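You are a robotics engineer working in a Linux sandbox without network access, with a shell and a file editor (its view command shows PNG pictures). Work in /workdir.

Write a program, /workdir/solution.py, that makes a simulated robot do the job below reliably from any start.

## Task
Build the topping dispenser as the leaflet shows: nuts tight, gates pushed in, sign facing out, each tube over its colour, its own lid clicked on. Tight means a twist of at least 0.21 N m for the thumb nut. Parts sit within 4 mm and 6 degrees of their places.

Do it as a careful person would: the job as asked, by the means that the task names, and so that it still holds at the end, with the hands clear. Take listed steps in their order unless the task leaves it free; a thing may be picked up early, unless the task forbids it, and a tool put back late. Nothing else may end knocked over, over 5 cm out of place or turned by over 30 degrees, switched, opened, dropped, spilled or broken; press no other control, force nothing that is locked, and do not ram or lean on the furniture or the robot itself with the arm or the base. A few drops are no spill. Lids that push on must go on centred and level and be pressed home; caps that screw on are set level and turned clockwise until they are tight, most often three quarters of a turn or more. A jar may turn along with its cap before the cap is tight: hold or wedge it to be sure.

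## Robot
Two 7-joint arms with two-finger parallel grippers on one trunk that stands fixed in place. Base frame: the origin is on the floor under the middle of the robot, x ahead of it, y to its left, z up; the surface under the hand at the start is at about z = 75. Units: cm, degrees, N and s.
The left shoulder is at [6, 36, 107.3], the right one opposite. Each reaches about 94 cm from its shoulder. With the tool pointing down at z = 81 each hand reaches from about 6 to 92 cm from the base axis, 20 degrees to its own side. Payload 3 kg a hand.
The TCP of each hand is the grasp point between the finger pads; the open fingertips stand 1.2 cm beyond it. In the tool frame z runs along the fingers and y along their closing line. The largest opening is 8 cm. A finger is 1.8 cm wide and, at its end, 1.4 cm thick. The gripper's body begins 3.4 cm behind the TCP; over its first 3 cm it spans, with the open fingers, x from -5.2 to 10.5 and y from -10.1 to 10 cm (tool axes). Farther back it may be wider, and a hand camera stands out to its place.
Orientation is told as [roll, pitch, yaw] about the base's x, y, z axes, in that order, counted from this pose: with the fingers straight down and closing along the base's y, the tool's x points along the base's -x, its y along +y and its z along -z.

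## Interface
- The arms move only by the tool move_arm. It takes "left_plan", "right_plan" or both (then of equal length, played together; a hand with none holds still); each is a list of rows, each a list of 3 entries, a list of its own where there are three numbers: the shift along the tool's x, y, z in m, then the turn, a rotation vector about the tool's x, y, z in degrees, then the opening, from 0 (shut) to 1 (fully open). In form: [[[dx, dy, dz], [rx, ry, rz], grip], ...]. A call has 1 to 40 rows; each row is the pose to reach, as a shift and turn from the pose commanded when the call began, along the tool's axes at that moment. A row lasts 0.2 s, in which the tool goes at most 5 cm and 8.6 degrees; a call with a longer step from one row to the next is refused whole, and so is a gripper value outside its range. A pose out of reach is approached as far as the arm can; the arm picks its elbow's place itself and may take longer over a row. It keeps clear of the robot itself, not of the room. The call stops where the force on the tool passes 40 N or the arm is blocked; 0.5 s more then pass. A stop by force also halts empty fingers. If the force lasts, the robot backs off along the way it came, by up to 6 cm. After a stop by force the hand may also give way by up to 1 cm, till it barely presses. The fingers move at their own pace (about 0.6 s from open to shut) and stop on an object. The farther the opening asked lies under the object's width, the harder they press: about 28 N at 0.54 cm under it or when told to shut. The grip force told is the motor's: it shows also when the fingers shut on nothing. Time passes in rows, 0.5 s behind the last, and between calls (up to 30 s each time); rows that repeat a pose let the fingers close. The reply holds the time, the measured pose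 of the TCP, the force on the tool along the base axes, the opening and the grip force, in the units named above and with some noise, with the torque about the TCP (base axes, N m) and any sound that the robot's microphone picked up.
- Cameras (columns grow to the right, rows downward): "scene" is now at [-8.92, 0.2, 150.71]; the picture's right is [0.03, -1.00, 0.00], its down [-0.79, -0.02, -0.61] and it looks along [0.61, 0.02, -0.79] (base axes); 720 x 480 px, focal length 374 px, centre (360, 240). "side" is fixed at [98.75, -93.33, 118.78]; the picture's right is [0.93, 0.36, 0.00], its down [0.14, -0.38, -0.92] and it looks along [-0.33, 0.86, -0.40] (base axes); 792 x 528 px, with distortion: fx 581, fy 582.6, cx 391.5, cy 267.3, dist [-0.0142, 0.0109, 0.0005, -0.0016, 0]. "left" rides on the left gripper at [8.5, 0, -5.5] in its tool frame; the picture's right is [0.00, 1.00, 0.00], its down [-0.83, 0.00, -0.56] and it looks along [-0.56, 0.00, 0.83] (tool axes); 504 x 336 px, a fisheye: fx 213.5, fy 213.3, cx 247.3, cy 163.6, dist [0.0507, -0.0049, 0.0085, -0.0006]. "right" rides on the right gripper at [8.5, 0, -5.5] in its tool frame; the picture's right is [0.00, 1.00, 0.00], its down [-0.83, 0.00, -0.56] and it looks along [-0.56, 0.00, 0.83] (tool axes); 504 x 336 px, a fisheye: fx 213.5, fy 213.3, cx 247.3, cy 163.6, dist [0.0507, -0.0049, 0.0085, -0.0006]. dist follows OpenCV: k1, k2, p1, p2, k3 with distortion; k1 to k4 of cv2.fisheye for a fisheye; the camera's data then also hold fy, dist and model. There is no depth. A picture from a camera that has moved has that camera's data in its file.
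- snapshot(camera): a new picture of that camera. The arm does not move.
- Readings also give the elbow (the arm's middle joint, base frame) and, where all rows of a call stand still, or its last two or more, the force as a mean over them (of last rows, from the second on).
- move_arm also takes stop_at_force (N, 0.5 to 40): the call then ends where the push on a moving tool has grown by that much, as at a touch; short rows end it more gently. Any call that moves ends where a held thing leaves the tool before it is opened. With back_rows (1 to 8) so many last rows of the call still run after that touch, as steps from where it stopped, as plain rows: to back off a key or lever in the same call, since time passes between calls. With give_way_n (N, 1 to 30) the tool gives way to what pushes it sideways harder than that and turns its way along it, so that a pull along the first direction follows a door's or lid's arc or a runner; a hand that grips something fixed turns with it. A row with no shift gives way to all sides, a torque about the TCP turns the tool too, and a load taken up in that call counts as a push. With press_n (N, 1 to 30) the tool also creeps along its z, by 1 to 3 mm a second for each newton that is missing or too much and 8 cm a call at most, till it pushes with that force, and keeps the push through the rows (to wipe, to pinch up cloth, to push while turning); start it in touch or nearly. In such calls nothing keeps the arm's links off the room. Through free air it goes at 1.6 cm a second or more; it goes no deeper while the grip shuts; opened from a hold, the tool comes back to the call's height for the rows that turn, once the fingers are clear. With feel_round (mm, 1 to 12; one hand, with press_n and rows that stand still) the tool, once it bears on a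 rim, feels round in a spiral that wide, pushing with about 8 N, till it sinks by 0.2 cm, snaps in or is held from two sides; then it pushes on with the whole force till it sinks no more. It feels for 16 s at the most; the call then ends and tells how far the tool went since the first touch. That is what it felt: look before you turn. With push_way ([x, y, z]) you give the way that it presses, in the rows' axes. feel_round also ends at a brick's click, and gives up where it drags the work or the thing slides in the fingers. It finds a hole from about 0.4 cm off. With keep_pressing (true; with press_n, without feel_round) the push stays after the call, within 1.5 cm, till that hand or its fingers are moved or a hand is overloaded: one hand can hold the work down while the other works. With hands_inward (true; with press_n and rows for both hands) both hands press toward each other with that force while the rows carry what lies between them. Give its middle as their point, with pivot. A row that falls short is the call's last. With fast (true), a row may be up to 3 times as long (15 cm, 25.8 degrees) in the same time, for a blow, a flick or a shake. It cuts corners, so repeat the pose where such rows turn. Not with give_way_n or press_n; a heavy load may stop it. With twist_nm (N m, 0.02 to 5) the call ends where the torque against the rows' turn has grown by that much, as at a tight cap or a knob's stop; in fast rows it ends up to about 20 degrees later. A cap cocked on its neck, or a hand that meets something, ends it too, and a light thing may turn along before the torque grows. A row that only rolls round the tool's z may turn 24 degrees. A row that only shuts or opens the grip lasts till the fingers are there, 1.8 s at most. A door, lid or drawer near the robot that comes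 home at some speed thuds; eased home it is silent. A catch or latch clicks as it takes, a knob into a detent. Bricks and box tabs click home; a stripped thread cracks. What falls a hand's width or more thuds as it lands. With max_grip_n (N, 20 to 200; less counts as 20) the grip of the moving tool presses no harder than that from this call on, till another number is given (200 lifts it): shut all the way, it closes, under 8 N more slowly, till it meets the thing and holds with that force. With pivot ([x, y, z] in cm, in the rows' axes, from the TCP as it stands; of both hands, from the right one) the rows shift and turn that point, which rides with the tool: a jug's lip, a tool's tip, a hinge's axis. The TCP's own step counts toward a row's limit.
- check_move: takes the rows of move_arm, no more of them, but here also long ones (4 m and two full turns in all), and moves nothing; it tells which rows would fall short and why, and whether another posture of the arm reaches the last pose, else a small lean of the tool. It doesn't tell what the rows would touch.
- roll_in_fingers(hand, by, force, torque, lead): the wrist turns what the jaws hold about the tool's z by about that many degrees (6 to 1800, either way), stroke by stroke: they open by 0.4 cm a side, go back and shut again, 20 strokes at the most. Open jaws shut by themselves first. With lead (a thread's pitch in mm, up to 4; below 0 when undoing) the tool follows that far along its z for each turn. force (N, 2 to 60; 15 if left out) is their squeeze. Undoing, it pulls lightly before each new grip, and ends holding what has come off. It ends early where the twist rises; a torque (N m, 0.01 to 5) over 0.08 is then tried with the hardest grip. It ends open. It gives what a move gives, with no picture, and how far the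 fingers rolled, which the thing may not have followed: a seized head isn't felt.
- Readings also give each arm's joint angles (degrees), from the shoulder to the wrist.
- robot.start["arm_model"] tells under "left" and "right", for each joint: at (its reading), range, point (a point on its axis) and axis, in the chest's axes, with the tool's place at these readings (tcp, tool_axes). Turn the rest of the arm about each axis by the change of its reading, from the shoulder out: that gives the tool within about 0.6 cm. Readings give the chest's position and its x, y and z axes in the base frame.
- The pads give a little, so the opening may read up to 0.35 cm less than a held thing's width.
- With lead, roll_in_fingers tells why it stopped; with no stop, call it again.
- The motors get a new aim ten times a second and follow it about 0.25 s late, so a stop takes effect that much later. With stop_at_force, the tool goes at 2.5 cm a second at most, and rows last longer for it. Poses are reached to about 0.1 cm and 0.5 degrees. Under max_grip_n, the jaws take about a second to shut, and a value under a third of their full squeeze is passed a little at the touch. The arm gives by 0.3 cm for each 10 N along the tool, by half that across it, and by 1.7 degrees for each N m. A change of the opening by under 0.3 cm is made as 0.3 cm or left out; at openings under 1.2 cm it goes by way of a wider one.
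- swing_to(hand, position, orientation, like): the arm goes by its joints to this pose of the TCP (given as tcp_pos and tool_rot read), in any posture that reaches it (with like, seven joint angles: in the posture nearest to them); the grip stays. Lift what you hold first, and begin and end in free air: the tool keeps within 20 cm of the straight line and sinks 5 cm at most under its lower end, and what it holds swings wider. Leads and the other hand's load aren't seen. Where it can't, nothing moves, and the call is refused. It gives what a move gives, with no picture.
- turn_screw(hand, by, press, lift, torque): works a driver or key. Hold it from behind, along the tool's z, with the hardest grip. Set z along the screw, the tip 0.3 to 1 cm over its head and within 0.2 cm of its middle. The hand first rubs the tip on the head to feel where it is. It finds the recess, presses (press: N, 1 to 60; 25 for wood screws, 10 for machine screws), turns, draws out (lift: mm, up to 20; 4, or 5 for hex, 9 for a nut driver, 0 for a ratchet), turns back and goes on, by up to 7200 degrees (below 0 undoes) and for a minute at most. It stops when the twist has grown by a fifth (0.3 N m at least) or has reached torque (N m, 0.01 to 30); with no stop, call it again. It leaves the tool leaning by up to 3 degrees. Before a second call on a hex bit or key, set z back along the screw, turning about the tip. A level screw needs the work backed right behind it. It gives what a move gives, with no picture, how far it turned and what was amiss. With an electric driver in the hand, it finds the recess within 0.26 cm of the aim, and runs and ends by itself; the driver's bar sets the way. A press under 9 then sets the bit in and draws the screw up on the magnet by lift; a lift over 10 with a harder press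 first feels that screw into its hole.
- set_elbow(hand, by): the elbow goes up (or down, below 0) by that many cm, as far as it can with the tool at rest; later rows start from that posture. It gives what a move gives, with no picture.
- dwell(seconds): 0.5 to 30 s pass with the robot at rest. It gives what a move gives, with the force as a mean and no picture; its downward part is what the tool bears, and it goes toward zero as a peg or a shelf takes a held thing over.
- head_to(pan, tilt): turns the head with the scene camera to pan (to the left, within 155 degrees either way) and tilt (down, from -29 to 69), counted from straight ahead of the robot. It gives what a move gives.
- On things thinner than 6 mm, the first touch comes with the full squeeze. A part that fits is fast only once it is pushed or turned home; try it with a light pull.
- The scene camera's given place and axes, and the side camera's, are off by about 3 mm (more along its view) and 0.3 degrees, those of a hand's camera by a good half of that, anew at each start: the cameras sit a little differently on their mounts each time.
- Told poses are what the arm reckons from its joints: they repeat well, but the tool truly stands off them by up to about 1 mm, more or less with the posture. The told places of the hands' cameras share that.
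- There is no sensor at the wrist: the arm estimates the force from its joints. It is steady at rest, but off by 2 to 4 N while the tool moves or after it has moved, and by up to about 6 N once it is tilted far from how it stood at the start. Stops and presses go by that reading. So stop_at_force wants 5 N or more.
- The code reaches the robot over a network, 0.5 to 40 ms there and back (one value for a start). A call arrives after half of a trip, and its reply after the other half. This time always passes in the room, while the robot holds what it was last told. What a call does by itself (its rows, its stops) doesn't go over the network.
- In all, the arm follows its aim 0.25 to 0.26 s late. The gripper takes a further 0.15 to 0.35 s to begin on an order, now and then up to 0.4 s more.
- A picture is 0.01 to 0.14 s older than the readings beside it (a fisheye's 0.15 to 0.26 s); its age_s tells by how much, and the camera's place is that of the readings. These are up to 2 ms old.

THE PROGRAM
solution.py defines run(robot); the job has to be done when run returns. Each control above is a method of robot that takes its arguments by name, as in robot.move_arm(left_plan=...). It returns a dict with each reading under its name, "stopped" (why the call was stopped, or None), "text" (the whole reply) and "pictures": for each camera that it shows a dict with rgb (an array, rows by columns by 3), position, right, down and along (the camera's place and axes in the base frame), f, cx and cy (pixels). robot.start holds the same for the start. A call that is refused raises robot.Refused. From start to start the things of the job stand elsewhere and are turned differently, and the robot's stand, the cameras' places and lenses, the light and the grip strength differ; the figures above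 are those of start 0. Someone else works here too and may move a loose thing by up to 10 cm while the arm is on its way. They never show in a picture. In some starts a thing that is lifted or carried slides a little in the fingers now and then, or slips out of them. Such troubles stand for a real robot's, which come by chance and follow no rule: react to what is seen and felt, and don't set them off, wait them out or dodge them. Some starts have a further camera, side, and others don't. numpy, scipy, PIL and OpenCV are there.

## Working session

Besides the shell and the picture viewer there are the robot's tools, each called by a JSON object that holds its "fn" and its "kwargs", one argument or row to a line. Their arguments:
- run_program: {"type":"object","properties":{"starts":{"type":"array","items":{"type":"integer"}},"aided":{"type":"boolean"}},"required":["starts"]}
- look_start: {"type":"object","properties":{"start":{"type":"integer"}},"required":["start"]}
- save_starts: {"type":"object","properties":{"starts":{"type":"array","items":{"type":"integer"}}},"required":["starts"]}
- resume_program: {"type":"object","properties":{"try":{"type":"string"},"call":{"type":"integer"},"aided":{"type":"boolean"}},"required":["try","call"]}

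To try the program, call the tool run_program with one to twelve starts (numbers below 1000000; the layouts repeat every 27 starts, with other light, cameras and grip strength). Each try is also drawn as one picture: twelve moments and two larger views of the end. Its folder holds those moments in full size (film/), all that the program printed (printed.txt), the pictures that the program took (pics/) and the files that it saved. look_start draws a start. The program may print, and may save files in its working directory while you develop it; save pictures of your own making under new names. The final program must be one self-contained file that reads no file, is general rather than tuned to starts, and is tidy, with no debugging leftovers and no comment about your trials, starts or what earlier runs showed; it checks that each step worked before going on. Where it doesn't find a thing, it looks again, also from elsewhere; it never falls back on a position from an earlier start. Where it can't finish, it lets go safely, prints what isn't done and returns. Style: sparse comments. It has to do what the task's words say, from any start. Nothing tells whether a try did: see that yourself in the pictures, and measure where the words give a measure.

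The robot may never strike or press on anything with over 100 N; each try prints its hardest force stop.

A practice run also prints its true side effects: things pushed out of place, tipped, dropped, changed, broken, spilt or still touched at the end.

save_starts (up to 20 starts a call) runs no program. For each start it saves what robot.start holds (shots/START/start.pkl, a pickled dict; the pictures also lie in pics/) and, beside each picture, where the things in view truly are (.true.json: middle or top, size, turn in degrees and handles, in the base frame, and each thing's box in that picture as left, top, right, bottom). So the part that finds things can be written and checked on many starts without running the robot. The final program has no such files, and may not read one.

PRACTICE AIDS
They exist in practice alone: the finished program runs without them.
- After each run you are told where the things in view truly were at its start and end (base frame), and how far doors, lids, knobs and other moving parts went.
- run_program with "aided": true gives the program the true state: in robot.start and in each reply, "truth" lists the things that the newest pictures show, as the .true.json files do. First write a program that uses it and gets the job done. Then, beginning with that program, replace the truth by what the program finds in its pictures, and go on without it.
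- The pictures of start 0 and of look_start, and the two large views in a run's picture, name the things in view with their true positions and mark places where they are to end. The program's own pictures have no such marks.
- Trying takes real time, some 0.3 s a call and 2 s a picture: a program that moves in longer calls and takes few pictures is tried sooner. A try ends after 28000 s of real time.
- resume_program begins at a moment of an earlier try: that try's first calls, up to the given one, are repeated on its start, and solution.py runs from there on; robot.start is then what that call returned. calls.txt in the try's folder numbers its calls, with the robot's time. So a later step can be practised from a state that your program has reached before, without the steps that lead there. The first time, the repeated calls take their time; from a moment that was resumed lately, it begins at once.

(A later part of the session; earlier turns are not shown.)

```bash
cd /workdir && sed -n 1,260p src/70_handle.py
```

```text
# ---------------------------------------------------------------- handling parts

SURVEY = [(x, pitch, ys) for x, pitch in ((70, 0), (60, 15), (41, 20)) for ys in ((38, -12), (12, -38))]
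NUT_TORQUE, NUT_LEAD, NUT_STROKE = 0.3, 1.25, 270
BRACE_FORCE = 29
SLOT_TRIES = ((0, 0, 0.4), (0, 0.12, 0.4), (0, -0.1, 0.4), (0.15, 0, 0.45), (-0.15, 0, 0.45), (0, 0, 0.8))  # x, z, lag
IN_HAND = (0.1, 0.03, 0, 0, 0, 0)
SUNK = (0, 0.03, 0.3, 0, 4, 0)
SLID = (0.3, 0.03, 0.3, 1, 4, 0.5)
HOLDS = ((0, IN_HAND, 6, 0), (0, SUNK, 24, 0.1), (0, SLID, 24, 0.17), (1.2, SLID, 24, 0.22), (2.4, SLID, 24, 0.22))
IN_PLACE = (0.12, 0.12, 0, 0, 0, 1)
FIXED = (0.001, 0.001, 0, 0, 0, 0)
CLAMPED = (0.08, 0, 0.4, 0, 2, 0)
IN_SLOT = (0.2, 0.2, 0, 0, 0, 1)
ASKEW = (0.3, 0.3, 0.2, 3, 3, 3)


class Worker:
    """Looks at parts, takes them, puts them down and fits them."""

    def __init__(self, robot):
        self.rig = Rig(robot)
        self.bench = self.planner = self.holder_home = None

    def tour(self, height=107):
        """Takes pictures of the whole table with both hands, from above everything."""
        rig, views = self.rig, {hand: [] for hand in self.rig.hands}
        for hand in rig.hands:
            if self.bench:
                rig.park(hand)
            hand.opening = FULLY_OPEN
        rig.play({hand: between(hand.pose, raised(hand.pose, 108 - hand.pose[2, 3]), 3, 7) for hand in rig.hands})
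        for x, pitch, ys in SURVEY:
            goals = {hand: pointing_down((x, y, height), 0, pitch) for hand, y in zip(rig.hands, ys)}
            rig.play({hand: between(hand.pose, goal, 3.5, 7) + [goal] for hand, goal in goals.items()})
            for hand in rig.hands:
                views[hand].append(rig.look(hand))
        return views

    def refit(self, thing, views, sigma=ON_TABLE, least=POSSIBLE, own_axes=False):
        """Refines a thing's pose and tells whether it was seen where it is expected."""
        kind, parts = thing.kind, [thing]
        if kind is HOLDER:
            kind, parts = self.bench.whole(thing), [thing, *self.bench.riders(thing)]
        look = partial(examine, kind, thing.pose, views, self.bench.others(*parts), sigma, own_axes=own_axes)
        seen = max(look(reach=15, starts=100), look(reach=4), key=lambda each: each.score)
        log("  refit", thing.kind.name, P(seen.pose), difference(thing.pose, seen.pose), seen.score)  #DEV
        if seen.score < least:
            return False
        self.bench.relocate(thing, seen.pose)
        thing.score = seen.score
        return True

    def look_round(self, hand, point):
        """Views of a point from some sides."""
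        views = []
        self.rig.make_ready(hand)
        for yaw in (0, -70, 70):
            out = unit((point - hand.shoulder) * (1, 1, 0))
            heading = np.degrees(np.arctan2(out[1], out[0])) + yaw
            for back, pitch, height in itertools.product((0, 6, -8, 12, -16, 20), (0, 20), (20, 33)):
                pose = pointing_down((*(point - back * out)[:2], TABLE_Z + height), heading, pitch)
                own = hand.balls(pose, FULLY_OPEN)
                if (hand.slack(pose) > 1 and self.rig.rooms(own, [self.bench.wall, *self.bench.things]).min() > 2
                        and self.rig.route(hand.alone, hand.pose, pose)):
                    self.rig.travel(hand, pose, FULLY_OPEN)
                    views.append(self.rig.look(hand))
                    break
        if not views and apart(hand.pose, hand.rest)[0] > 5:
            self.rig.park(hand)
            return self.look_round(hand, point)
        return views or [self.rig.look(hand)]

    def nearer_hand(self, point):
        return self.rig.hands[int(point[1] < 0)]

    def places_to_search(self, thing, kind, views, known):
        """A thing's last place, then likely places round it, then likely places all over the table."""
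        places = [thing.centre]
        yield thing.centre
        for reach in (28, 150):
            if reach > 28:
                views += sum(self.tour(110).values(), [])
            guesses = self.bench.guesses(kind, views, known, thing.centre, reach)
            fresh = (guess.centre for guess in guesses if cdist([guess.centre], places).min() > 3)
            for place in itertools.islice(fresh, 3):
                places.append(place)
                yield place

    def find_again(self, thing):
        """Looks closely at the places where a thing may be, till it is seen for sure."""
        bench, views, visited = self.bench, [], []
        kind = bench.whole(thing)
        known = bench.others(thing, *bench.riders(thing), *self.rig.lost)
        best = Thing(kind, thing.pose, 0)
        for place in self.places_to_search(thing, kind, views, known):
            if all(np.linalg.norm(place - other) > 10 for other in visited):
                visited.append(place)
                views += self.look_round(self.nearer_hand(place), place)
                self.check_neighbours(place, views[-3:], known)
            found = bench.guesses(kind, views, known, place, kind.shape.radius + 4)[:3]
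            found.append(examine(kind, thing.pose, views, known, reach=15, starts=100))
            best = max([best] + [each if thing.kind is STAND else leaning(each, views, known) for each in found],
                       key=lambda each: each.score)
            log("  searched", kind.name, place, [(P(each.pose), round(float(each.score), 2)) for each in found + [best]])  #DEV
            if best.score > SURE:
                break
        if best.score < (SEEN if np.linalg.norm(best.pose[:3, 3] - thing.pose[:3, 3]) > 0.5 else FAINT):
            raise Trouble(f"the {kind.name} can't be found")
        bench.relocate(thing, best.pose)
        thing.score = best.score

    def check_neighbours(self, place, views, known):
        """Takes the loose parts near a place that are no longer seen there from the known to the lost things."""
        for other in self.bench.loose:
            if other in known and np.linalg.norm(other.centre - place) < 15 and not self.refit(other, views, least=SEEN):
                known.remove(other)
                self.rig.lost.insert(0, other)

    def measure_stand(self, *hands):
        stand = self.bench.the(STAND)
        views = [view for hand in hands for view in self.look_round(hand, stand.centre)]
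        if not self.refit(stand, views, least=SEEN):
            self.find_again(stand)
        for bridge in self.bench.every(BRIDGE):
            if bridge.parent:
                self.refit(bridge, views, IN_PLACE)
        return views

    def outmatched(self, thing, view):
        """Whether a picture shows a thing more clearly at another place near by."""
        kind, known = self.bench.whole(thing), self.bench.others(thing, *self.bench.riders(thing))
        return any(guess.score > thing.score + 0.08 and np.linalg.norm(guess.centre - Thing(kind, thing.pose).centre) > 0.7
                   for guess in self.bench.guesses(kind, [view], known, thing.centre, kind.shape.radius + 11))

    def confirm(self, thing, hand):
        """Looks at a thing from where the hand is. Tells whether it is still about where it was."""
        before, score, view = thing.pose, thing.score, self.rig.look(hand)
        for other in self.bench.loose:
            if other is not thing and np.linalg.norm(other.centre - thing.centre) < 13:
                self.refit(other, [view], least=SURE)
        seen = self.refit(thing, [view], least=min(0.6 * score, SEEN))
        distance, angle = apart(before, thing.pose)
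        if not seen or ((thing.score < 0.8 * score or distance > 0.5) and self.outmatched(thing, view)):
            self.find_again(thing)
            if apart(before, thing.pose)[0] < 0.3:
                thing.score = FAINT  # it is there, but hard to see from that side
            return False
        return distance < 0.8 and (angle < 6 or not thing.kind.period)

    def missed(self, hand, thing, how):
        hand.failures.append(hand.pose)
        self.rig.lost.append(thing)
        raise Trouble(f"{how} the {thing.kind.name}")

    def take(self, thing, plan):
        """Takes a thing by the grasp that plan() gives, following it if it has been moved."""
        rig = self.rig
        for _ in range(8):
            grasp = plan()
            if grasp is None:
                raise Trouble(f"there is no way to take the {thing.kind.name}")
            hand, tool = grasp.hand, thing.pose @ grasp.take
            log(" take", thing.kind.name, P(thing.pose), hand.name, grasp.grip, "lean %.0f" % lean_of(tool), grasp.cost)  #DEV
            tips = over_table(hand.balls(tool, grasp.grip.width)) + TABLE_Z
            hover = thing.surface()[:, 2].max() + 2.2 - tips
            rig.make_ready(hand)
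            above, end = raised(tool, max(hover + 5, TABLE_Z + 12 - tips)), grasp.goal @ inverse(grasp.hold)
            if not (rig.stops(hand, hand.pose, above) and rig.stops(hand, above, raised(end, 6), thing, grasp.hold)):
                log("  no way", bool(rig.stops(hand, hand.pose, above)))  #DEV
                hand.failures.append(tool)
                continue
            rig.travel(hand, above, FULLY_OPEN)
            if self.confirm(thing, hand):
                rig.move(hand, raised(thing.pose @ grasp.take, hover), 1.5)
                if self.confirm(thing, hand):
                    break
        else:
            raise Trouble(f"the {thing.kind.name} can't be made out")
        if thing.kind is HOLDER and self.holder_home is None:
            self.holder_home = thing.pose
        tool = thing.pose @ grasp.take
        rig.set_jaws(hand, grasp.grip.width + grasp.grip.play)
        rig.move(hand, raised(tool, hover - 1.5))
        if rig.move(hand, tool, 0.35, stop_at_force=6) and apart(hand.pose, tool)[0] > 0.25:
            self.missed(hand, thing, "the fingers met something over")
        rig.settle_at(hand, tool)
        rig.set_jaws(hand, 0, GENTLE if thing.kind in SMALL else FIRM)
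        log("  gripped", hand.gap, hand.reading("grasp_force"), hand.reading("contact_force"), difference(tool, hand.pose))  #DEV
        width = grasp.grip.width
        if not (0.3 if grasp.grip.rough else max(width - 0.5, 0.2 * width)) < hand.gap < width + 0.3:
            rig.set_jaws(hand, max(hand.gap + 0.6, grasp.grip.width + grasp.grip.play))
            self.missed(hand, thing, "the fingers didn't shut well on")
        miss = difference(np.eye(4), inverse(hand.pose) @ tool) * (1, 0, 1, 0, 1, 0)
        hand.load, hand.hold = thing, nudged(np.eye(4), miss) @ grasp.hold
        hand.grip = replace(grasp.grip, width=min(width, hand.gap + 0.3))
        rig.move(hand, raised(tool, 2), 0.6)
        return grasp

    def check_hold(self, hand, view):
        """Measures how the load lies in the fingers."""
        options = []
        for sag, sigma, reach, doubt in HOLDS:
            guess = shift(*-sag * hand.pose[2, :3]) @ hand.hold
            hold, score = fit(hand.load.kind.shape, guess, [view.in_tool_frame()], sigma, (), reach,
                              inverse(guess)[:3, 3], 12 * reach)
            options.append((score - (doubt or min(apart(hand.hold, hold)[0] ** 2 * 4, 0.12)), hold))
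        hold = max(options, key=lambda option: option[0])[1]
        log("  hold", difference(hand.hold, options[0][1])[:2], options[0][0], *([] if hold is options[0][1] else [x for s, h in options[1:] for x in ("SLID", difference(hand.hold, h), s)]), "gap", hand.gap)  #DEV
        hand.hold = hold
        self.bench.relocate(hand.load, hand.pose @ hold)

    def release(self, hand):
        hand.load = None
        self.rig.set_jaws(hand, hand.gap + 0.2 + min(hand.grip.play, 1))
        self.rig.move(hand, raised(hand.pose, 4), 0.8)

    def put_down(self, hand, goal):
        rig, thing = self.rig, hand.load
        rig.travel(hand, raised(goal @ inverse(hand.hold), 3))
        self.check_hold(hand, rig.look(hand))
        tool = goal @ inverse(hand.hold)
        if not rig.move(hand, raised(tool, 0.4), 0.4, stop_at_force=6):
            rig.move(hand, raised(tool, -0.1), 0.15, stop_at_force=6)
        if hand.pose[2, 3] > tool[2, 3] + 0.8:
            raise Trouble(f"something is in the way under the {thing.kind.name}")
        self.release(hand)
        self.bench.relocate(thing, thing.kind.settled(goal))

    def set_aside(self, hand):
        if hand.load:
            self.put_down(hand, self.planner.parking(hand))

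    def lower_load(self, hand):
        """Lets the load down on whatever is under it."""
        if hand.load:
            self.rig.move(hand, raised(hand.pose, TABLE_Z - hand.load.surface()[:, 2].min()), 0.3, stop_at_force=6)
            self.release(hand)

    def relay(self, thing, plan):
        grasp = self.take(thing, plan)
        self.put_down(grasp.hand, grasp.goal)

    def clear_away(self, thing, reserved):
        self.make_room(thing, reserved)
        if thing.kind in LARGE and not self.planner.stopover(thing, reserved=reserved):
            place, tenants = self.planner.vacancy(thing, reserved)
            for other in tenants:
                self.clear_away(other, [*reserved, place, *[Thing(ELBOW_ROOM, each.pose) for each in (thing, place)]])
        self.relay(thing, lambda: self.planner.stopover(thing, reserved=reserved))

    def make_room(self, thing, reserved=()):
        reserved = [*reserved, Thing(ELBOW_ROOM, shift(*thing.centre))]
        for other in self.planner.crowders(thing):
            self.relay(other, lambda: self.planner.stopover(other, reserved=reserved))

    def aim(self, hand, seat):
        """Brings the load to the mouth of its seat, looking at both on the way."""
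```

```bash
cd /workdir && sed -n 260,490p src/70_handle.py
```

```text
        """Brings the load to the mouth of its seat, looking at both on the way."""
        rig, parent, views = self.rig, seat.parent, []
        for height in (6, 1.5):
            rig.move(hand, seat.hover(hand, height))
            views.append(rig.look(hand))
            self.check_hold(hand, views[-1])
            if (views[-1].sees(parent.surface(100), self.bench.blockers(parent)).mean() > 0.25
                    and not self.refit(parent, views, FIXED if parent.kind is STAND else IN_PLACE, FAINT)):
                raise Trouble(f"the {parent.kind.name} isn't where it was")
        near, mouth = [seat.pose(seat.depth + short) @ inverse(hand.hold) for short in (0.8, 0.4)]
        if rig.move(hand, near, 0.5, max_grip_n=FIRM, stop_at_force=12) and apart(hand.pose, near)[0] > 0.3:
            raise Trouble(f"the {hand.load.kind.name} has met something before its seat")
        rig.settle_at(hand, mouth, apply(hand.hold, hand.load.kind.leads), seat.way)

    def shortfall(self, hand, seat):
        return (seat.pose() - hand.load.pose)[:3, 3] @ seat.way

    def slide_in(self, hand, seat):
        """Lowers the load into its seat, feeling round where it catches and pushing where it is tight, and lets go."""
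        rig, home, mouth = self.rig, max(seat.stiff + 0.2, seat.depth / 6), max(seat.depth - 0.22, 0.2)
        rig.travel(hand, seat.hover(hand))
        for _ in range(3):
            self.aim(hand, seat)
            rig.move(hand, seat.pose(-0.3) @ inverse(hand.hold), 0.15, stop_at_force=7)
            log("  short", self.shortfall(hand, seat))  #DEV
            if self.shortfall(hand, seat) > mouth:
                before = hand.pose  #DEV
                rig.play({hand: [hand.pose] * 3}, press_n=12, feel_round=3,
                         push_way=(seat.way @ hand.pose[:3, :3]).tolist())
                log("  felt", self.shortfall(hand, seat), difference(np.eye(4), inverse(before) @ hand.pose))  #DEV
            if home < self.shortfall(hand, seat) < mouth:
                rig.move(hand, seat.pose(-1) @ inverse(hand.hold), 0.15, stop_at_force=22)
                log("  pushed", self.shortfall(hand, seat))  #DEV
            short = self.shortfall(hand, seat)
            if short < home:
                return self.release(hand)
            rig.move(hand, shift(*seat.way * (short - seat.depth - 1.5)) @ hand.pose, 0.4)
        raise Trouble(f"the {hand.load.kind.name} doesn't go home")

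    def bear_down(self, hand):
        if hand.reading("contact_force")[2] < BRACE_FORCE / 2:
            self.rig.play({hand: [hand.pose] * 8}, press_n=BRACE_FORCE, keep_pressing=True,
                          push_way=(-hand.pose[2, :3]).tolist())

    @contextlib.contextmanager
    def held_down(self, hand, seat):
        """Has the other hand hold the stand down, as it would tip under a push from the front."""
        rig, helper = self.rig, self.rig.other(hand)
        rig.travel(hand, seat.hover(hand))
        rig.set_jaws(helper, BRACE_GAP)
        tool = next((tool for tool in self.planner.braces(helper, seat, hand.hold, 0.7)
                     if rig.route(helper.alone, helper.pose, raised(tool, 2))), None)
        if tool is None:
            hand.failures.append(seat.pose() @ inverse(hand.hold))
            raise Trouble("the other hand can't hold the stand")
        log("  brace", helper.name, P(inverse(self.bench.the(STAND).pose) @ tool), tool[:3, 2])  #DEV
        rig.travel(helper, raised(tool, 2))
        rig.settle_at(helper, raised(tool, 0.4))
        self.bear_down(helper)
        log("  braced", difference(tool, helper.pose), helper.reading("contact_force"))  #DEV
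        try:
            yield
        finally:
            rig.move(helper, raised(tool, 2.5), 0.4)

    def shove(self, hand, seat, lag):
        """Pushes the load home in short steps that each correct its line, unless it lags at the mouth."""
        commanded, mouth, start = hand.pose, seat.depth - 0.6, self.shortfall(hand, seat)
        for short in np.r_[np.arange(start - 0.5, mouth - 0.5, -0.25), spread(-0.5, min(start, mouth - 0.3), 0.5)[-2::-1]]:
            goal = seat.pose(short) @ inverse(hand.hold)
            commanded = commanded @ inverse(hand.pose) @ goal
            if self.rig.move(hand, goal, 0.13, stop_at_force=25):
                commanded = hand.pose
                break
            log("  shove", short, difference(np.eye(4), inverse(seat.pose(short)) @ hand.load.pose)[:4], hand.reading("contact_force"), self.rig.other(hand).reading("contact_force"))  #DEV
            if hand.reading("contact_force") @ seat.way < -30 or self.shortfall(hand, seat) > max(short + lag, mouth):
                break
        eased = seat.pose(max(self.shortfall(hand, seat) + 0.2, -0.2)) @ inverse(hand.hold)
        self.rig.move(hand, hand.pose @ inverse(commanded) @ eased, 0.3)

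    def push_in(self, hand, seat):
        """Pushes the load into a slot that grips it and lets go. Takes hold again while it is seen to stick out."""
        rig, thing = self.rig, hand.load
        with self.held_down(hand, seat):
            for x, z, lag in SLOT_TRIES:
                slot = replace(seat, offset=seat.offset @ shift(x, 0, z))
                self.aim(hand, slot)
                self.shove(hand, slot, lag)
                if self.shortfall(hand, slot) < seat.depth - 1.5:
                    break
                rig.move(hand, slot.pose(seat.depth + 1.5) @ inverse(hand.hold), 0.2)
                self.bear_down(rig.other(hand))
            else:
                raise Trouble(f"the {thing.kind.name} has missed its slot")
            self.release(hand)
        for _ in range(3):
            views = [rig.look(hand), *self.measure_stand(hand)]
            self.refit(seat.parent, views, IN_PLACE, SURE)
            short = self.sticking_out(thing, seat, views)
            if short < 0.25:
                return
            thing.pose = seat.pose(short)
            tool = thing.pose @ inverse(hand.hold)
            rig.set_jaws(hand, hand.grip.width + hand.grip.play)
            with self.held_down(hand, seat):
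                rig.play({hand: between(hand.pose, raised(tool, 4), 1, 5) + between(raised(tool, 4), tool, 0.5, 5)})
                rig.set_jaws(hand, 0)
                hand.load = thing
                self.shove(hand, seat, lag)
                self.release(hand)

    def sticking_out(self, thing, seat, views):
        seen = max((examine(thing.kind, seat.pose(short), views, self.bench.others(thing), IN_SLOT, reach=9, starts=30)
                    for short in np.linspace(0, seat.depth, 11)), key=lambda each: each.score)
        log("  sticks out", difference(np.eye(4), inverse(seat.pose()) @ seen.pose), seen.score)  #DEV
        return (seat.pose() - seen.pose)[:3, 3] @ seat.way if seen.score > SEEN else 0

    def come_over(self, point, opening):
        """Brings the handier hand over a point, pointing down, with its last joint in the middle of its range."""
        tool = pointing_down(point)
        hand = max(self.rig.hands, key=lambda each: 10 * min(each.slack(tool), 4) + each.side * point[1]
                   - apart(each.pose, tool)[0] / 3)
        tool = tool @ turn(z=hand.side * (hand.posture(tool)[0][6] + 45))
        self.rig.make_ready(hand)
        self.rig.travel(hand, raised(tool, 3), opening)
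        return hand, tool

    def roll(self, hand, tool, angle):
        """Winds the wrist back and rolls a nut by one stroke, clear of the joint's limits. Tells whether it is tight."""
        rig, tool = self.rig, raised(tool, hand.pose[2, 3] - tool[2, 3])
        start = -hand.side * (hand.posture(hand.pose)[0][6] + 45)
        path = [tool @ turn(z=part) for part in np.linspace(start, -angle / 2, int(abs(start + angle / 2) / 8) + 2)]
        rig.play({hand: path + path[-1:]})
        rig.raise_elbow(hand, 2)
        reply = rig.call("roll_in_fingers", hand=hand.name, by=angle, force=20, lead=np.sign(angle) * NUT_LEAD,
                         torque=NUT_TORQUE if angle > 0 else 3 * NUT_TORQUE)
        log("  rolled", hand.reading("joint angles"))  #DEV
        hand.opening = hand.gap
        return "torque asked for" in (reply["stopped"] or "")

    def screw(self, nut, strokes):
        rig = self.rig
        hand, tool = self.come_over(apply(nut.pose, (0, 0, 2.65)), 4.6)
        rig.settle_at(hand, tool)
        tight = any(self.roll(hand, tool, angle) for angle in strokes)
        rig.move(hand, raised(hand.pose, 9), 1.5)
        self.measure_stand(hand)
        return tight

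    def tighten(self, nut):
        """Screws a nut down. One that stops short of the bridge is undone a little first."""
        for undoing in (0, 2):
            tight = self.screw(nut, [-NUT_STROKE] * undoing + [NUT_STROKE] * 14)
            if tight and self.touch(apply(nut.pose, (0, 0, NUT_HEIGHT)), 6) < 0.3:
                return
        raise Trouble("the thumb nut doesn't get tight on the bridge")

    def touch(self, point, force):
        """Presses down at a point with the shut fingers. Gives how far over it they stop."""
        rig = self.rig
        hand, tool = self.come_over(point + FINGERTIP * UP, 0)
        rig.settle_at(hand, raised(tool, 1.5))
        rig.move(hand, raised(tool, -2.3), 0.1, stop_at_force=force)
        height = hand.pose[2, 3] - tool[2, 3]
        rig.move(hand, raised(tool, 3), 0.5)
        log("  touched", height)  #DEV
        return height

    def click(self, lid):
        for force in (28, 37):
            height = self.touch(apply(lid.pose, (0, 0, 1.4)), force)
            log("  pressed", height, self.rig.heard)  #DEV
            if "snap" in self.rig.heard:
                break
        if height > (0.35 if "snap" in self.rig.heard else 0.15):
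            raise Trouble(f"the {lid.kind.name} doesn't click on")

    def fetch(self, thing, target):
        """Takes a thing by a grasp that also suits the site that target(thing) gives, changing its hold if need be."""
        def direct():
            return self.planner.grasp(self.planner.site(thing), target(thing))

        if not direct():
            self.make_room(thing)
            for _ in range(4):
                if not direct():
                    self.relay(thing, lambda: self.planner.stopover(thing, target(thing)))
        return self.take(thing, direct)

    def install(self, things, seat):
        """Fits the handiest of some like parts and returns it."""
        planner, target = self.planner, partial(self.planner.target, seat=seat)
        grasps = {thing: planner.grasp(planner.site(thing), target(thing)) for thing in things}
        thing = min(things, key=lambda each: grasps[each].cost if grasps[each] else 2000 - planner.site(each).open())
        hand = self.fetch(thing, target).hand
        (self.push_in if seat.gripping else self.slide_in)(hand, seat)
        thing.pose = seat.pose()
        if not self.in_place(thing, hand, seat.stiff):
            self.rig.lost.append(thing)
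            raise Trouble(f"the {thing.kind.name} isn't in its place")
        thing.parent = seat.parent
        return thing

    def in_place(self, thing, hand, proud=0.0):
        """Whether a part is seen where it belongs, from where the hand is or else from round it."""
        for look in (lambda: [self.rig.look(hand)], lambda: self.look_round(hand, thing.centre)):
            seen = examine(thing.kind, raised(thing.pose, proud / 2), look(), self.bench.others(thing), ASKEW,
                           reach=15, starts=100)
            distance, angle = apart(raised(thing.pose, proud / 2), seen.pose)
            log("  seated", difference(thing.pose, seen.pose), seen.score)  #DEV
            if seen.score > POSSIBLE and distance < 0.5 + proud / 2 and angle < 8:
                return True
        return False

    def recover(self):
        """Puts down what the hands still hold after a trouble, and looks for what has got lost or moved."""
        rig = self.rig
        for hand in rig.hands:
            if hand.load:
                self.set_aside(hand)
            elif hand.opening < FULLY_OPEN:
                rig.set_jaws(hand, hand.gap + (hand.opening == 0))
                rig.move(hand, raised(hand.pose, 4), 1)
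        self.measure_stand(self.nearer_hand(self.bench.the(STAND).centre))
        while rig.lost:
            self.find_again(rig.lost[-1])
            rig.lost.pop()
```

```bash
cd /workdir && cat src/90_run.py
```

```text
# ---------------------------------------------------------------- the leaflet's steps

ATTEMPTS = 10
SIGN_TRIES = sorted(np.linspace(-0.52, 0.52, 9), key=abs)
OUTLINES = {TRAY: HALF_BUILT, BRIDGE: HALF_BUILT, TUBE: BUILT}


class Builder(Worker):
    def __init__(self, robot):
        super().__init__(robot)
        self.fitted = {}

    def survey(self):
        tour = self.tour()
        for hand, views in tour.items():
            align_with_fingertips(views)
            hand.mount = inverse(views[0].tool) @ views[0].pose
            hand.grey = np.median([view.grey for view in views], axis=0)
            for view in views:
                view.grey = hand.grey
        views = sum(tour.values(), [])
        bench = Bench(views)
        bench.things += bench.search(LARGE + SMALL, views, bench.things)
        self.bench = self.rig.bench = bench
        for kind in (Counter(LARGE + SMALL) - Counter(thing.kind for thing in bench.things)).elements():
            missing = Thing(kind, bench.table.pose)
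            self.find_again(missing)
            bench.things.append(missing)
        holder = bench.the(HOLDER)
        bench.things.append(Thing(SIGN, holder.pose @ IN_HOLDER, parent=holder))
        for hand, own in tour.items():
            own += self.look_round(hand, bench.the(STAND).centre + (0, 10 * hand.side, 0))
        views = sum(tour.values(), [])
        for thing in bench.every(*LARGE, *SMALL):
            self.refit(thing, views)
        calibrate(list(tour.values()), bench.things)
        for hand, own in tour.items():
            log("mount", difference(np.eye(4), inverse(hand.mount) @ inverse(own[0].tool) @ own[0].pose), len(own))  #DEV
            hand.mount = inverse(own[0].tool) @ own[0].pose
        tubes = sorted(bench.every(TUBE), key=lambda tube: pinkness(tube, views, bench.things))
        for tube, flavour in zip(tubes, ("green", "brown", "pink")):
            tube.flavour = flavour
        self.planner = Planner(self.rig)

    def draw_post(self, draw):
        """Slides the stand by a post, lifting that end a little so that it doesn't dig in. Tells whether it did."""
        rig, stand = self.rig, self.bench.the(STAND)
        for _ in range(3):
            draw = replace(draw, start=stand.pose)
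            if np.linalg.norm(post_of(draw.poses[-1], draw.side) - post_of(stand.pose, draw.side)) < 0.7:
                return True
            hand, path = self.planner.post_grip(draw)
            if not hand or self.planner.in_the_way(draw.poses, 0.5):
                break
            rig.make_ready(hand)
            rig.travel(hand, raised(path[0], 9), FULLY_OPEN)
            if self.confirm(stand, hand):
                rig.set_jaws(hand, 4)
                if rig.move(hand, path[0], 0.5, stop_at_force=8) and apart(hand.pose, path[0])[0] > 0.5:
                    raise Trouble("the fingers met something beside the post")
                rig.set_jaws(hand, 0)
                log("  draw", draw.course.__name__, hand.name, P(stand.pose), P(draw.poses[-1]), hand.gap)  #DEV
                if abs(hand.gap - POST_WIDTH) < 0.5:
                    rig.play({hand: [raised(tool, POST_LIFT) for tool in path[:1] * 2 + path] + path[-1:] * 2})
                    self.bench.relocate(stand, draw.poses[-1])
                rig.set_jaws(hand, 4)
                rig.move(hand, raised(hand.pose, 6), 1)
                self.measure_stand(hand)
                return post_travel(stand.pose, draw.poses[-1]) < 8
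        return False

    def keep_within_reach(self, outline, reserved):
        for thing in self.bench.loose:
            if self.planner.shut_in(thing, outline):
                self.clear_away(thing, reserved)

    def place_stand(self):
        """Brings the stand to where both hands will reach its front, clearing its way first."""
        stand, planner = self.bench.the(STAND), self.planner
        for _ in range(5):
            if planner.in_reach(stand.pose, 0.5) and planner.finished(stand.pose).holder_move(0.7):
                break
            draws, blocking = planner.stand_move()
            planner.dispenser.pose = draws[-1].goal
            log(" stand", P(stand.pose), [(d.course.__name__, d.side, P(d.poses[-1])) for d in draws], [thing.kind.name for thing in blocking])  #DEV
            reserved = [Thing(STAND, pose) for pose in passed_by(draws)[::-3]]
            for thing in sorted(blocking, key=lambda each: each.kind not in LARGE):
                if thing in planner.in_the_way(passed_by(draws)):
                    self.clear_away(thing, reserved)
            self.keep_within_reach(HALF_BUILT, reserved)
            for draw in draws:
                if not self.draw_post(draw):
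                    break
        else:
            raise Trouble("the stand doesn't come within reach")
        planner.dispenser.pose = stand.pose

    def read_sign(self, sign, holder):
        """Measures where the sign stands and which way it faces."""
        views = self.look_round(self.nearer_hand(sign.centre), sign.centre)
        if not self.refit(holder, views):
            self.find_again(holder)
        blockers = self.bench.blockers(sign)
        labels = [colourfulness(holder.pose @ turn(z=yaw) @ IN_HOLDER, views, blockers) for yaw in (0, 180)]
        log("  labels", labels)  #DEV
        if labels[1] > labels[0]:
            self.bench.relocate(holder, holder.pose @ turn(z=180))
            self.holder_home = None if self.holder_home is None else self.holder_home @ turn(z=180)
        self.refit(sign, views)

    def clamp_sign(self, sign, stand):
        """Takes the sign between both hands, as one hand round it would not fit under the bridge."""
        rig, wide = self.rig, self.planner.sign_team(stand.pose, 1)
        for hand in rig.hands:
            rig.park(hand)
        for hand in rig.hands:
            rig.travel(hand, raised(sign.pose @ wide[hand], 4), FULLY_OPEN)
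        if not self.refit(sign, [rig.look(hand) for hand in rig.hands], FIXED, FAINT):
            raise Trouble("the sign isn't where it was")
        if rig.carry(wide, between(raised(sign.pose, 4), sign.pose, 0.4, 5), stop_at_force=8):
            raise Trouble("the fingers met something beside the sign")
        slack = self.squeeze(wide, sign)
        for wider in (0.5, 0.2, 0, -0.1, -0.2):
            team = self.planner.sign_team(stand.pose, wider)
            rig.carry(team, [sign.pose] * 3)
            log("  squeeze", wider, self.squeeze(team, sign) - slack, [hand.gap for hand in team])  #DEV
            if wider <= 0 and self.squeeze(team, sign) - slack > 6:
                return team
        rig.carry(wide, [sign.pose] * 2)
        raise Trouble("the sign isn't between the fingers")

    def squeeze(self, team, sign):
        return np.mean([np.sign(offset[0, 3]) * hand.reading("contact_force") @ sign.pose[:3, 0]
                        for hand, offset in team.items()])

    def lead_sign(self, team, sign, seat, ends, **options):
        """Moves the sign till its two ends stand off their places as given. Tells how far it stops above that."""
        _, askew, aslant = np.degrees((ends[1] - ends[-1]) / SIGN_LENGTH)
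        goal = sign.pose = seat.pose() @ shift(*(ends[1] + ends[-1]) / 2) @ turn(y=-aslant, z=askew)
        changes = {hand: difference(hand.pose, goal @ offset) for hand, offset in team.items()}
        self.rig.play({hand: [nudged(hand.pose, change * k / 8) for k in range(1, 9)] for hand, change in changes.items()},
                      **options)
        return max(hand.pose[2, 3] - (goal @ offset)[2, 3] for hand, offset in team.items())

    def walk_in(self, team, sign, seat, first):
        """Lets the sign into its slot end by end, trying each at several places across the mouth."""
        ends = {side: np.array([-0.3 * first, 0, seat.depth + 0.4]) for side in (first, -first)}
        lead = partial(self.lead_sign, team, sign, seat, ends)
        for end in ends.values():
            for across in SIGN_TRIES:
                end[1] = across
                lead()
                end[2] = seat.depth - 0.6
                short = lead(stop_at_force=7)
                log("  sign", first, across, short, self.squeeze(team, sign), [hand.reading("contact_force") for hand in team])  #DEV
                if short < 0.3:
                    break
                end[2] = seat.depth + 0.4
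                lead()
            else:
                return False
            ends[1][0] = ends[-1][0] = 0.07 * first
        ends[1][::2] = ends[-1][::2] = 0, 0.12
        return lead(stop_at_force=9) < 0.5

    def lower_sign(self, team, sign, seat):
        """Carries the sign to a slot and lets it in. Tells whether it is seen there."""
        rig = self.rig
        path = rig.route(team, raised(sign.pose, 2), seat.pose(3), sign)
        if path is None:
            return False
        rig.carry(team, between(sign.pose, raised(sign.pose, 2), 0.4, 5) + path)
        sign.parent = None
        for first in (1, -1, 1):
            held = sign.pose = seat.pose(seat.depth + 0.7)
            rig.carry(team, [held] * 4)
            views = [rig.look(hand) for hand in team]
            self.refit(seat.parent, views, least=SURE)
            self.refit(sign, views, CLAMPED, SEEN, own_axes=True)
            if (self.walk_in({hand: inverse(sign.pose) @ held @ team[hand] for hand in team}, sign, seat, first)
                    and self.sticking_out(sign, seat, [rig.look(hand) for hand in team]) < 0.7):
                sign.parent = seat.parent
                return True
        return False

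    def fit_sign(self):
        rig, planner = self.rig, self.planner
        sign, holder, stand = map(self.bench.the, (SIGN, HOLDER, STAND))
        self.measure_stand(*rig.hands)
        self.read_sign(sign, holder)
        if not planner.sign_in_reach(sign.pose, 0.4):
            self.relay(holder, lambda: planner.holder_move(1.5, 0.9, 0.4))
            self.read_sign(sign, holder)
        team = self.clamp_sign(sign, stand)
        for seat in (Seat(stand, IN_CLIPS, 1.2), Seat(holder, IN_HOLDER, 1.0)):
            if self.lower_sign(team, sign, seat):
                break
        wide = planner.sign_team(stand.pose, 1)
        for _ in range(2):
            rig.carry(wide, [sign.pose] * 2)
        rig.carry(wide, between(sign.pose, sign.pose @ shift(0, -0.5, 5), 0.7, 5))
        sign.pose = seat.pose()
        if sign.parent is not stand or not any(self.in_place(sign, hand) for hand in team):
            raise Trouble("the sign isn't in its clips")

    def return_holder(self):
        if self.holder_home is not None:
            grasp = self.fetch(self.bench.the(HOLDER), partial(self.planner.site, pose=self.holder_home))
            self.put_down(grasp.hand, grasp.goal)

    def fit(self, kind, place, parent, offset, depth, finish=None, **options):
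        parent = self.bench.the(STAND) if parent is STAND else self.fitted[parent]
        seat, thing = Seat(parent, shift(*offset), depth, **options), self.fitted.get((kind, place))
        if thing and not self.in_place(thing, self.nearer_hand(thing.centre), seat.stiff):
            del self.fitted[kind, place]
            thing.parent = None
            self.find_again(thing)
        if (kind, place) not in self.fitted:
            if kind in OUTLINES:
                self.keep_within_reach(OUTLINES[kind], [])
            self.rig.heard = ""
            self.fitted[kind, place] = self.install([each for each in self.bench.every(kind) if not each.parent
                                                     and each.flavour in (None, FLAVOURS[place + 1])], seat)
        if finish:
            finish(self.fitted[kind, place])

    def steps(self):
        def step(kind, *arguments, **options):
            return kind.name, partial(self.fit, kind, *arguments, **options)

        yield "finding the parts", self.survey
        yield "stand", self.place_stand
        yield step(TRAY, 0, STAND, (0, ROW_Y, BASE_TOP), 0.4)
        for k in COLUMNS:
            yield step(CUP, k, (TRAY, 0), (k * PITCH, 0, TRAY_FLOOR), 0.5)
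        yield step(BRIDGE, 0, STAND, (0, ROW_Y, POST_TOP), 2.3)
        for k in SIDES:
            yield step(NUT, k, (BRIDGE, 0), (k * POST_X, 0, 1.2), 1.12, self.tighten, stiff=1.1)
        for k in COLUMNS:
            yield step(VALVE, k, (BRIDGE, 0), (k * PITCH, 0, -1), 2.2)
        for k in COLUMNS:
            yield step(GATE, k, (VALVE, k), (0, -0.65, 2.76), 5.03, axis=(0, 1, 0), gripping=True)
        for k in COLUMNS:
            yield step(TUBE, k, (VALVE, k), (0, 0, 4.04), 1.46)
        for k, lid in zip(COLUMNS, LIDS):
            yield step(lid, 0, (TUBE, k), (0, 0, 8.4), 0.8, self.click, stiff=0.15)
        yield "sign", self.fit_sign
        yield "putting the sign's holder back", self.return_holder

    def persist(self, step):
        for hand in self.rig.hands:
            hand.failures.clear()
        for attempt in range(ATTEMPTS):
            try:
                if attempt and self.planner:
                    self.recover()
                return step()
            except Exception:
                log("TROUBLE", sys.exc_info()[1] if sys.exc_info()[0] is Trouble else traceback.format_exc())  #DEV
                if attempt == ATTEMPTS - 1:
                    raise

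    def withdraw(self):
        for hand, action in itertools.product(self.rig.hands, (self.set_aside, self.lower_load, self.rig.park)):
            with contextlib.suppress(Trouble):
                action(hand)

    def build(self):
        steps = list(self.steps())
        for number, (name, step) in enumerate(steps):
            if skip(self, name): continue  #DEV
            try:
                self.persist(step)
            except Exception as trouble:
                print(f"Stopped, because {trouble}. Not done: {', '.join(name for name, _ in steps[number:])}.")
                break
        if self.bench:
            self.withdraw()


def run(robot):
    Builder(robot).build()
```

```bash
cd /workdir && sed -n 1,250p src/60_plan.py
```

```text
# ---------------------------------------------------------------- planning

PITCHES = [0] + [side * angle for angle in (10, 15, 20, 30, 38, 41, 45, 52, 60, 75, 90, 105, 120, 130, 150) for side in SIDES]
FIXTURES = (LEAFLET, EASEL_FOOT, RACK)
FURNITURE = (*FIXTURES, HOLDER, SIGN)
IN_CLIPS = shift(0, CLIP_Y, BASE_TOP)
SIGN_SPAN, SIGN_LEAN, SIGN_SPLAY = 14.15, 26.5, 6
BRACES = ((PITCH, ROW_Y, 13.9, 0), (14.3, -4.6, BASE_TOP, 0.3), (POST_X, ROW_Y, 12.4, 1.5))  # x, y, z and a cost
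BRACE_GAP = 1.5
MOST_INWARD = 60
POST_GRIP_Z, POST_WIDTH, POST_LIFT = 8.9, 1.8, 0.4


@dataclass
class Seat:
    """Where a part belongs on its parent, how deep it goes in along which of its axes, and how much of that is stiff."""
    parent: Thing
    offset: np.ndarray
    depth: float
    stiff: float = 0.0
    axis: tuple = (0, 0, -1)
    gripping: bool = False
    hands: list = None

    def pose(self, short=0.0):
        return self.parent.pose @ self.offset @ shift(*-short * np.array(self.axis))

    def hover(self, hand, height=6):
        return raised(self.pose(self.depth + 1.5) @ inverse(hand.hold), height)

    @property
    def way(self):
        return self.pose()[:3, :3] @ self.axis


@dataclass
class Grasp:
    """A way to bring a part to a goal: take is the tool in the part's frame, hold the part in the tool's."""
    cost: float
    hand: Hand
    grip: Grip
    take: np.ndarray
    hold: np.ndarray
    goal: np.ndarray


@lru_cache(maxsize=8192)
def tool_on_part(grip, yaw, pitch):
    return turn(*grip.slant) @ pointing_down(grip.centre, yaw, pitch)


class Site:
    """A pose in which a part is taken or put, with the best tool pose there for each way of holding it."""

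    def __init__(self, rig, thing, pose, most_lean=60, ignored=(), foreseen=(), makeshift=False):
        self.rig, self.part, self.most_lean = rig, Thing(thing.kind, pose), most_lean
        self.things = [rig.bench.wall, *rig.bench.others(thing, *rig.bench.riders(thing), *ignored), *foreseen]
        self.hands, self.run_up, self.exact = rig.hands, [np.zeros(3)], False
        self.grips = makeshift_grips(self.part) if makeshift else thing.kind.grips
        self.turns = pose @ np.array(thing.kind.symmetries[:1 if makeshift else None])
        self.stance = lru_cache(maxsize=None)(self.stance)

    def strain(self, hand, tool, spare=0.4):
        if lean_of(tool) > self.most_lean + 3 or hand not in self.hands:
            return np.inf
        joints, slack = hand.posture(tool)[:2]
        if joints[0] > MOST_INWARD or slack < spare or (slack := min(slack, hand.slack(raised(tool, 12)))) < spare:
            return np.inf
        failures = [angle for distance, angle in (apart(pose, tool) for pose in hand.failures) if distance < 3]
        if len(failures) > 2:
            return np.inf
        return ((lean_of(tool) / 20) ** 2 + 1.5 / (slack + 0.5) + abs(joints[6]) / 400
                + max(-hand.side * tool[1, 3], 0) / 20 + sum(1 + 5 * ramp(angle, 90, 0) for angle in failures))

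    def crowding(self, hand, tool, gap):
        own = hand.balls(tool, gap)
        if over_table(own) < 0.1 or (not hand.load and self.rig.rooms(own, [self.part])[0] < 0.1):
            return np.inf
        if self.rig.rooms(np.vstack([own[::9], own[-ARM_BALLS:]]), self.things).min() < 0.35:
            return np.inf
        own = np.vstack([own + (*offset, 0) for offset in self.run_up])
        rooms = self.rig.rooms(own, self.things)
        other = self.rig.other(hand)
        if rooms.min() < 0.35 or self.rig.arms_apart({hand: raised(tool, 20), other: other.rest}) < 2:
            return np.inf
        above = np.vstack([coarse(own) + (0, 0, height, 0) for height in range(0, 26, 3)])
        approach = self.rig.rooms(above, self.rig.bench.every(LEAFLET)).min()
        return np.inf if approach < 0.2 else (np.maximum(2 - rooms, 0) ** 2).sum() + (3 - approach) ** 2 / 2

    def stance(self, hand, grip, yaw, pitch):
        best = np.inf, None
        if not grip.pitches[0] <= pitch <= grip.pitches[1] or (grip.rough and self.exact):
            return best
        tools = self.turns @ tool_on_part(grip, yaw, pitch)
        tools = tools[tools[:, 2, 2] < -np.cos(np.radians(self.most_lean + 3))]
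        for strain, k in sorted((self.strain(hand, tool, 0.05 if grip.rough else 0.4), k) for k, tool in enumerate(tools)):
            if strain >= best[0]:
                break
            cost = strain + self.crowding(hand, tools[k], grip.width + grip.play)
            if cost < best[0]:
                best = cost, tools[k]
        return best

    def open_to(self, hand):
        return any(self.stance(hand, grip, yaw, pitch)[1] is not None
                   for pitch in PITCHES for grip in self.grips for yaw in grip.yaws)

    def open(self):
        return any(map(self.open_to, self.hands))

    def takers(self):
        return list(filter(self.open_to, self.hands))


def post_of(stand, side):
    return apply(stand, (side * POST_X, ROW_Y, POST_GRIP_Z))


def post_travel(start, goal):
    return sum(np.linalg.norm(post_of(goal, side) - post_of(start, side)) for side in SIDES)


def swivelled(pose, pivot, angle):
    return shift(*pivot) @ turn(z=angle) @ shift(*-pivot) @ pose


def heel_of(stand, side):
    """The point about which the stand turns while its other end is lifted."""
    return apply(stand, (side * 16.8, 0, POST_GRIP_Z))


def towed(stand, side, goal):
    """The stand's poses as a post is drawn straight till that end is where it is in the goal."""
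    way, poses = np.zeros(3), [stand]
    for _ in range(3):
        way += heel_of(goal, side) - heel_of(poses[-1], side)
        poses, count = [stand], int(np.linalg.norm(way)) + 1
        for _ in range(count):
            post = post_of(poses[-1], side)
            lever = post - heel_of(poses[-1], -side)
            spin = np.cross(lever, way / count)[2] / (lever @ lever)
            poses.append(shift(*way / count) @ swivelled(poses[-1], post, np.degrees(spin)))
    return poses


def swung(stand, side, goal):
    """The stand's poses as a post is led round the far end till the stand is turned like the goal."""
    angle = wrapped(yaw_of(goal) - yaw_of(stand))
    return [swivelled(stand, heel_of(stand, -side), part) for part in np.linspace(0, angle, int(abs(angle) / 2) + 2)]


@dataclass
class Draw:
    """One move of the stand by the post on one side."""
    course: callable
    side: int
    start: np.ndarray
    goal: np.ndarray

    @cached_property
    def poses(self):
        return self.course(self.start, self.side, self.goal)


def passed_by(draws):
    return [pose for draw in draws for pose in draw.poses]


class Planner:
    """Chooses grasps, stopovers and the stand's place. It moves nothing."""

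    def __init__(self, rig):
        self.rig, self.bench = rig, rig.bench
        self.dispenser = Thing(BUILT, self.bench.the(STAND).pose)

    def site(self, thing, pose=None, most_lean=60, **company):
        return Site(self.rig, thing, thing.pose if pose is None else pose, most_lean, **company)

    def imagined(self, things):
        """A planner for a bench with other things on it."""
        rig = copy.copy(self.rig)
        rig.bench = copy.copy(self.bench)
        rig.bench.things = things
        return Planner(rig)

    def finished(self, stand, outline=BUILT):
        return self.imagined([*self.bench.every(*FURNITURE), Thing(STAND, stand), Thing(outline, stand)])

    def shut_in(self, thing, outline):
        """Whether a loose part can be got at now, but not once the dispenser has grown to this outline."""
        later = self.finished(self.dispenser.pose, STAND if thing.kind is CUP else outline)
        return not later.site(thing, None, 50).open() and self.site(thing, ignored=self.bench.loose).open()

    def target(self, thing, seat):
        site = self.site(thing, seat.pose(), 20)
        site.exact = True
        if seat.gripping:
            seat.hands = site.hands = seat.hands or self.pushers(thing, seat)
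            site.run_up = np.outer(spread(-seat.depth - 1, 0, 2.1), seat.way)
        return site

    def pushers(self, thing, seat):
        """The hands that can push a part into its seat while the other one holds the stand."""
        grip, hands = thing.kind.grips[0], []
        for hand in self.rig.hands:
            tool = max((seat.pose() @ pointing_down(grip.centre, yaw) for yaw in grip.yaws), key=hand.slack)
            if any(True for _ in self.braces(self.rig.other(hand), seat, inverse(tool) @ seat.pose(), 1.3)):
                hands.append(hand)
        return hands or self.rig.hands

    def grasp(self, source, target):
        best = None
        for pitch, grip, hand in itertools.product(PITCHES, source.grips, self.rig.hands):
            least_lean = 0 if any(grip.slant) else abs(abs(pitch) - tilt_of(target.part.pose))
            for yaw in grip.yaws:
                bound = (best.cost if best else 1000) - grip.cost
                if least_lean <= target.most_lean + 3 and (least_lean / 20) ** 2 < bound:
                    first, take = source.stance(hand, grip, yaw, pitch)
                    second, put = target.stance(hand, grip, yaw, pitch) if first < bound else (np.inf, None)
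                    if first + second < bound:
                        best = Grasp(first + second + grip.cost, hand, grip, inverse(source.part.pose) @ take,
                                     inverse(put) @ target.part.pose, target.part.pose)
        return best

    def resting_places(self, thing, rest, near, reserved=(), teams=()):
        """Free poses on the table that a hand of each team reaches."""
        kind = self.bench.whole(thing)
        things = [self.bench.wall, *self.bench.others(thing, *self.bench.riders(thing)), *reserved]
        for point in self.bench.free_spots(thing, near, reserved, 3 if tilt_of(rest) < 1 else 6):
            if all(any(hand.slack(pointing_down(point + 4 * UP)) > 0.5 for hand in team) for team in teams):
                for yaw in range(0, max(kind.period, 1) if tilt_of(rest) < 1 else 360, 30):
                    pose = shift(*point) @ turn(z=yaw) @ rest
                    skin = apply(pose, thinned(kind.shape.skin, 150))
                    if on_table(self.bench.table, skin, 4) and self.rig.rooms(balls(skin, 0.01), things).min() > 1.5:
                        yield pose

    def righting(self, thing, pose):
        """A move that leaves a tipped part less tipped where it lies."""
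        site = self.site(thing, pose)
        return next(filter(None, (self.grasp(site, self.site(thing, goal)) for goal in thing.kind.less_tipped(pose))), None)

    def stopover(self, thing, target=None, reserved=(), makeshift=False):
        """A move to a place on the table from which the target is in reach, or where the part can be righted."""
        source, kind = self.site(thing, makeshift=makeshift), thing.kind
        teams = [site.takers() for site in (source, target) if site]
        near = [thing.centre, target.part.centre if target else (55, thing.centre[1], TABLE_Z)]
        if tilt_of(thing.pose) > 20:
            near += [(55, thing.centre[1] / 2, TABLE_Z)]
```

```bash
cd /workdir && cat dev/lg.sh; W=170 dev/lg.sh runs/039_start124 340 390 | cut -c1-190 | head -70
```

```text
#!/bin/bash
# lg.sh RUN from to [exclude-regex]
awk -F'[][ ]' -v a=$2 -v b=$3 '$2>=a && $2<=b' /workdir/runs/$1/log.txt | grep -vE "${4:-zzzz}" | sed -E "s/ [0-9]+s\]/]/; s/Grip\(centre=//; s/, yaws=.*slant=\([^)]*\)\)//; s/<run_path>.Trouble: //; s/move_arm //; s/stop_at_force/stop/; s/ T \[[^]]*\]//; s/  +/ /g; s/np.float64//g; s/(left|right) joints allow[^|]*\|? ?//g; s/array//g; s/'//g" | grep -vE "max_grip_n: [0-9]+\} .*gap [0-9.]+ *(all [0-9]+ rows|$)|elbow" | cut -c1-${W:-170}awk: fatal: cannot open file `/workdir/runs/runs/039_start124/log.txt' for reading: No such file or directory
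```

```bash
cd /workdir && sed -n 250,330p src/60_plan.py
```

```text
            near += [(55, thing.centre[1] / 2, TABLE_Z)]
        foreseen = [] if target else [self.dispenser]
        tilt = tilt_of(thing.pose)
        rests = [turn(*tilt_axis(pose) * tilt_of(pose)) for pose in kind.less_tipped(thing.pose)]
        rests += [way for way in kind.tipped if abs(tilt_of(way) - tilt) <= 20]
        for rest in [kind.resting(rest) for rest in rests if tilt - tilt_of(rest) < (75 if makeshift else 105)]:
            options = []
            for count, pose in zip(range(500), self.resting_places(thing, rest, near, reserved, teams)):
                site = self.site(thing, pose, foreseen=foreseen)
                first = second = self.grasp(source, site)
                if first and tilt_of(kind.settled(pose)) > 40:
                    second = self.righting(thing, kind.settled(pose))
                elif first and target and tilt_of(thing.pose) < 20:
                    second = self.grasp(site, target)
                if second:
                    options.append((first.cost + second.cost + 0.1 * len(options), first))
                if len(options) >= max(6 - count // 15, 1):
                    break
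            if options:
                return min(options, key=lambda option: option[0])[1]
        return None if makeshift else self.stopover(thing, target, reserved, True)

    def vacancy(self, thing, reserved):
        """A place for a large part, and the fewest small ones that have to leave it."""
        loose, source, options = self.bench.loose, self.site(thing), []
        bare = self.imagined(self.bench.others(*loose))
        for pose in bare.resting_places(thing, np.eye(4), [thing.centre], reserved, [source.takers()]):
            place = Thing(thing.kind, pose)
            options.append((place, [other for other in loose if place.distance(other.surface(40)).min() < 2]))
        for place, tenants in sorted(options, key=lambda option: len(option[1])):
            if self.grasp(source, self.site(thing, place.pose, ignored=tenants, foreseen=[self.dispenser])):
                return place, tenants
        raise Trouble(f"there is no place to put the {thing.kind.name} aside")

    def parking(self, hand):
        """A free place on the table for a hand's load as it is held."""
        thing = hand.load
        rests = [np.eye(4), *map(thing.kind.resting, thing.kind.tipped)]
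        for rest in sorted(rests, key=lambda rest: lean_of(rest @ inverse(hand.hold))):
            for pose in itertools.islice(self.resting_places(thing, rest, [thing.centre], teams=[[hand]]), 400):
                for symmetry in thing.kind.symmetries:
                    site, tool = self.site(thing, pose @ symmetry), pose @ symmetry @ inverse(hand.hold)
                    if site.strain(hand, tool) < np.inf and site.crowding(hand, raised(tool, 0.3), hand.gap + 1) < 5:
                        return pose @ symmetry
        raise Trouble(f"there is no place to put the {thing.kind.name} down")

    def crowders(self, thing):
        """The fewest loose neighbours that have to go before a thing can be taken."""
        near = sorted((other for other in self.bench.loose if other is not thing),
                      key=lambda other: np.linalg.norm(other.centre - thing.centre) - other.kind.shape.radius)
        groups = [group for count in range(4) for group in itertools.combinations(near[:5], count)]
        return next((group for makeshift in (False, True) if self.site(thing, ignored=near, makeshift=makeshift).open()
                     for group in groups if self.site(thing, ignored=group, makeshift=makeshift).open()), ())

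    def braces(self, hand, seat, hold, least_room):
        """Poses in which a hand's fingertips bear on the dispenser, clear of the other hand as it fills a seat."""
        rig, stand = self.rig, self.bench.the(STAND).pose
        start, end = [seat.pose(short) @ inverse(hold) for short in (seat.depth + 1.5, -0.5)]
        push = [raised(start, 6), start, *between(start, end, 3.6, 5), raised(end, 4)]
        pusher = np.vstack([coarse(rig.other(hand).balls(tool, 5)) for tool in push])
        middle, things, options = apply(inverse(stand), end[:3, 3])[0], [self.bench.wall, *self.bench.things], []
        for (x, y, z, cost), side, yaw, pitch in itertools.product(BRACES, SIDES, range(0, 360, 30), range(-60, 61, 15)):
            tool = stand @ pointing_down((side * x, y, z), yaw, pitch) @ shift(0.9 * np.sign(pitch), 0, -FINGERTIP)
            if min(hand.slack(tool), hand.slack(raised(tool, 8))) > 1 and abs(side * x - middle) > 3:
                own = np.vstack([coarse(hand.balls(raised(tool, height), BRACE_GAP)) for height in (0, 3)])
                if (room := min(clearance(own, pusher), 4)) > least_room:
                    lever = 3 * (abs(side * x - middle) > 16)
                    options.append((cost + lever + 6 / room + (pitch / 45) ** 2 + 1 / hand.slack(tool), tool))
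        for _, tool in sorted(options, key=lambda option: option[0]):
            own = hand.balls(raised(tool, 0.4), BRACE_GAP)
            if min(over_table(own), *rig.rooms(own, things)) > 0.9 and rig.free_above(own, things, 0.6):
                yield tool

    def sign_team(self, stand, wider=0.0):
        """The tools in the sign's frame as the backs of two open fingers press on its ends, clear of the bridge."""
        ends = {hand: hand.side * np.sign(stand[1, 0]) for hand in self.rig.hands}
        return {hand: pointing_down((end * (SIGN_SPAN + wider), -1.25, 2.75), 90 - end * SIGN_SPLAY, -SIGN_LEAN)
                for hand, end in ends.items()}

    def stand_slack(self, stand):
        """The least reach that the arms have to spare in the steps, with the stand in this pose."""
```

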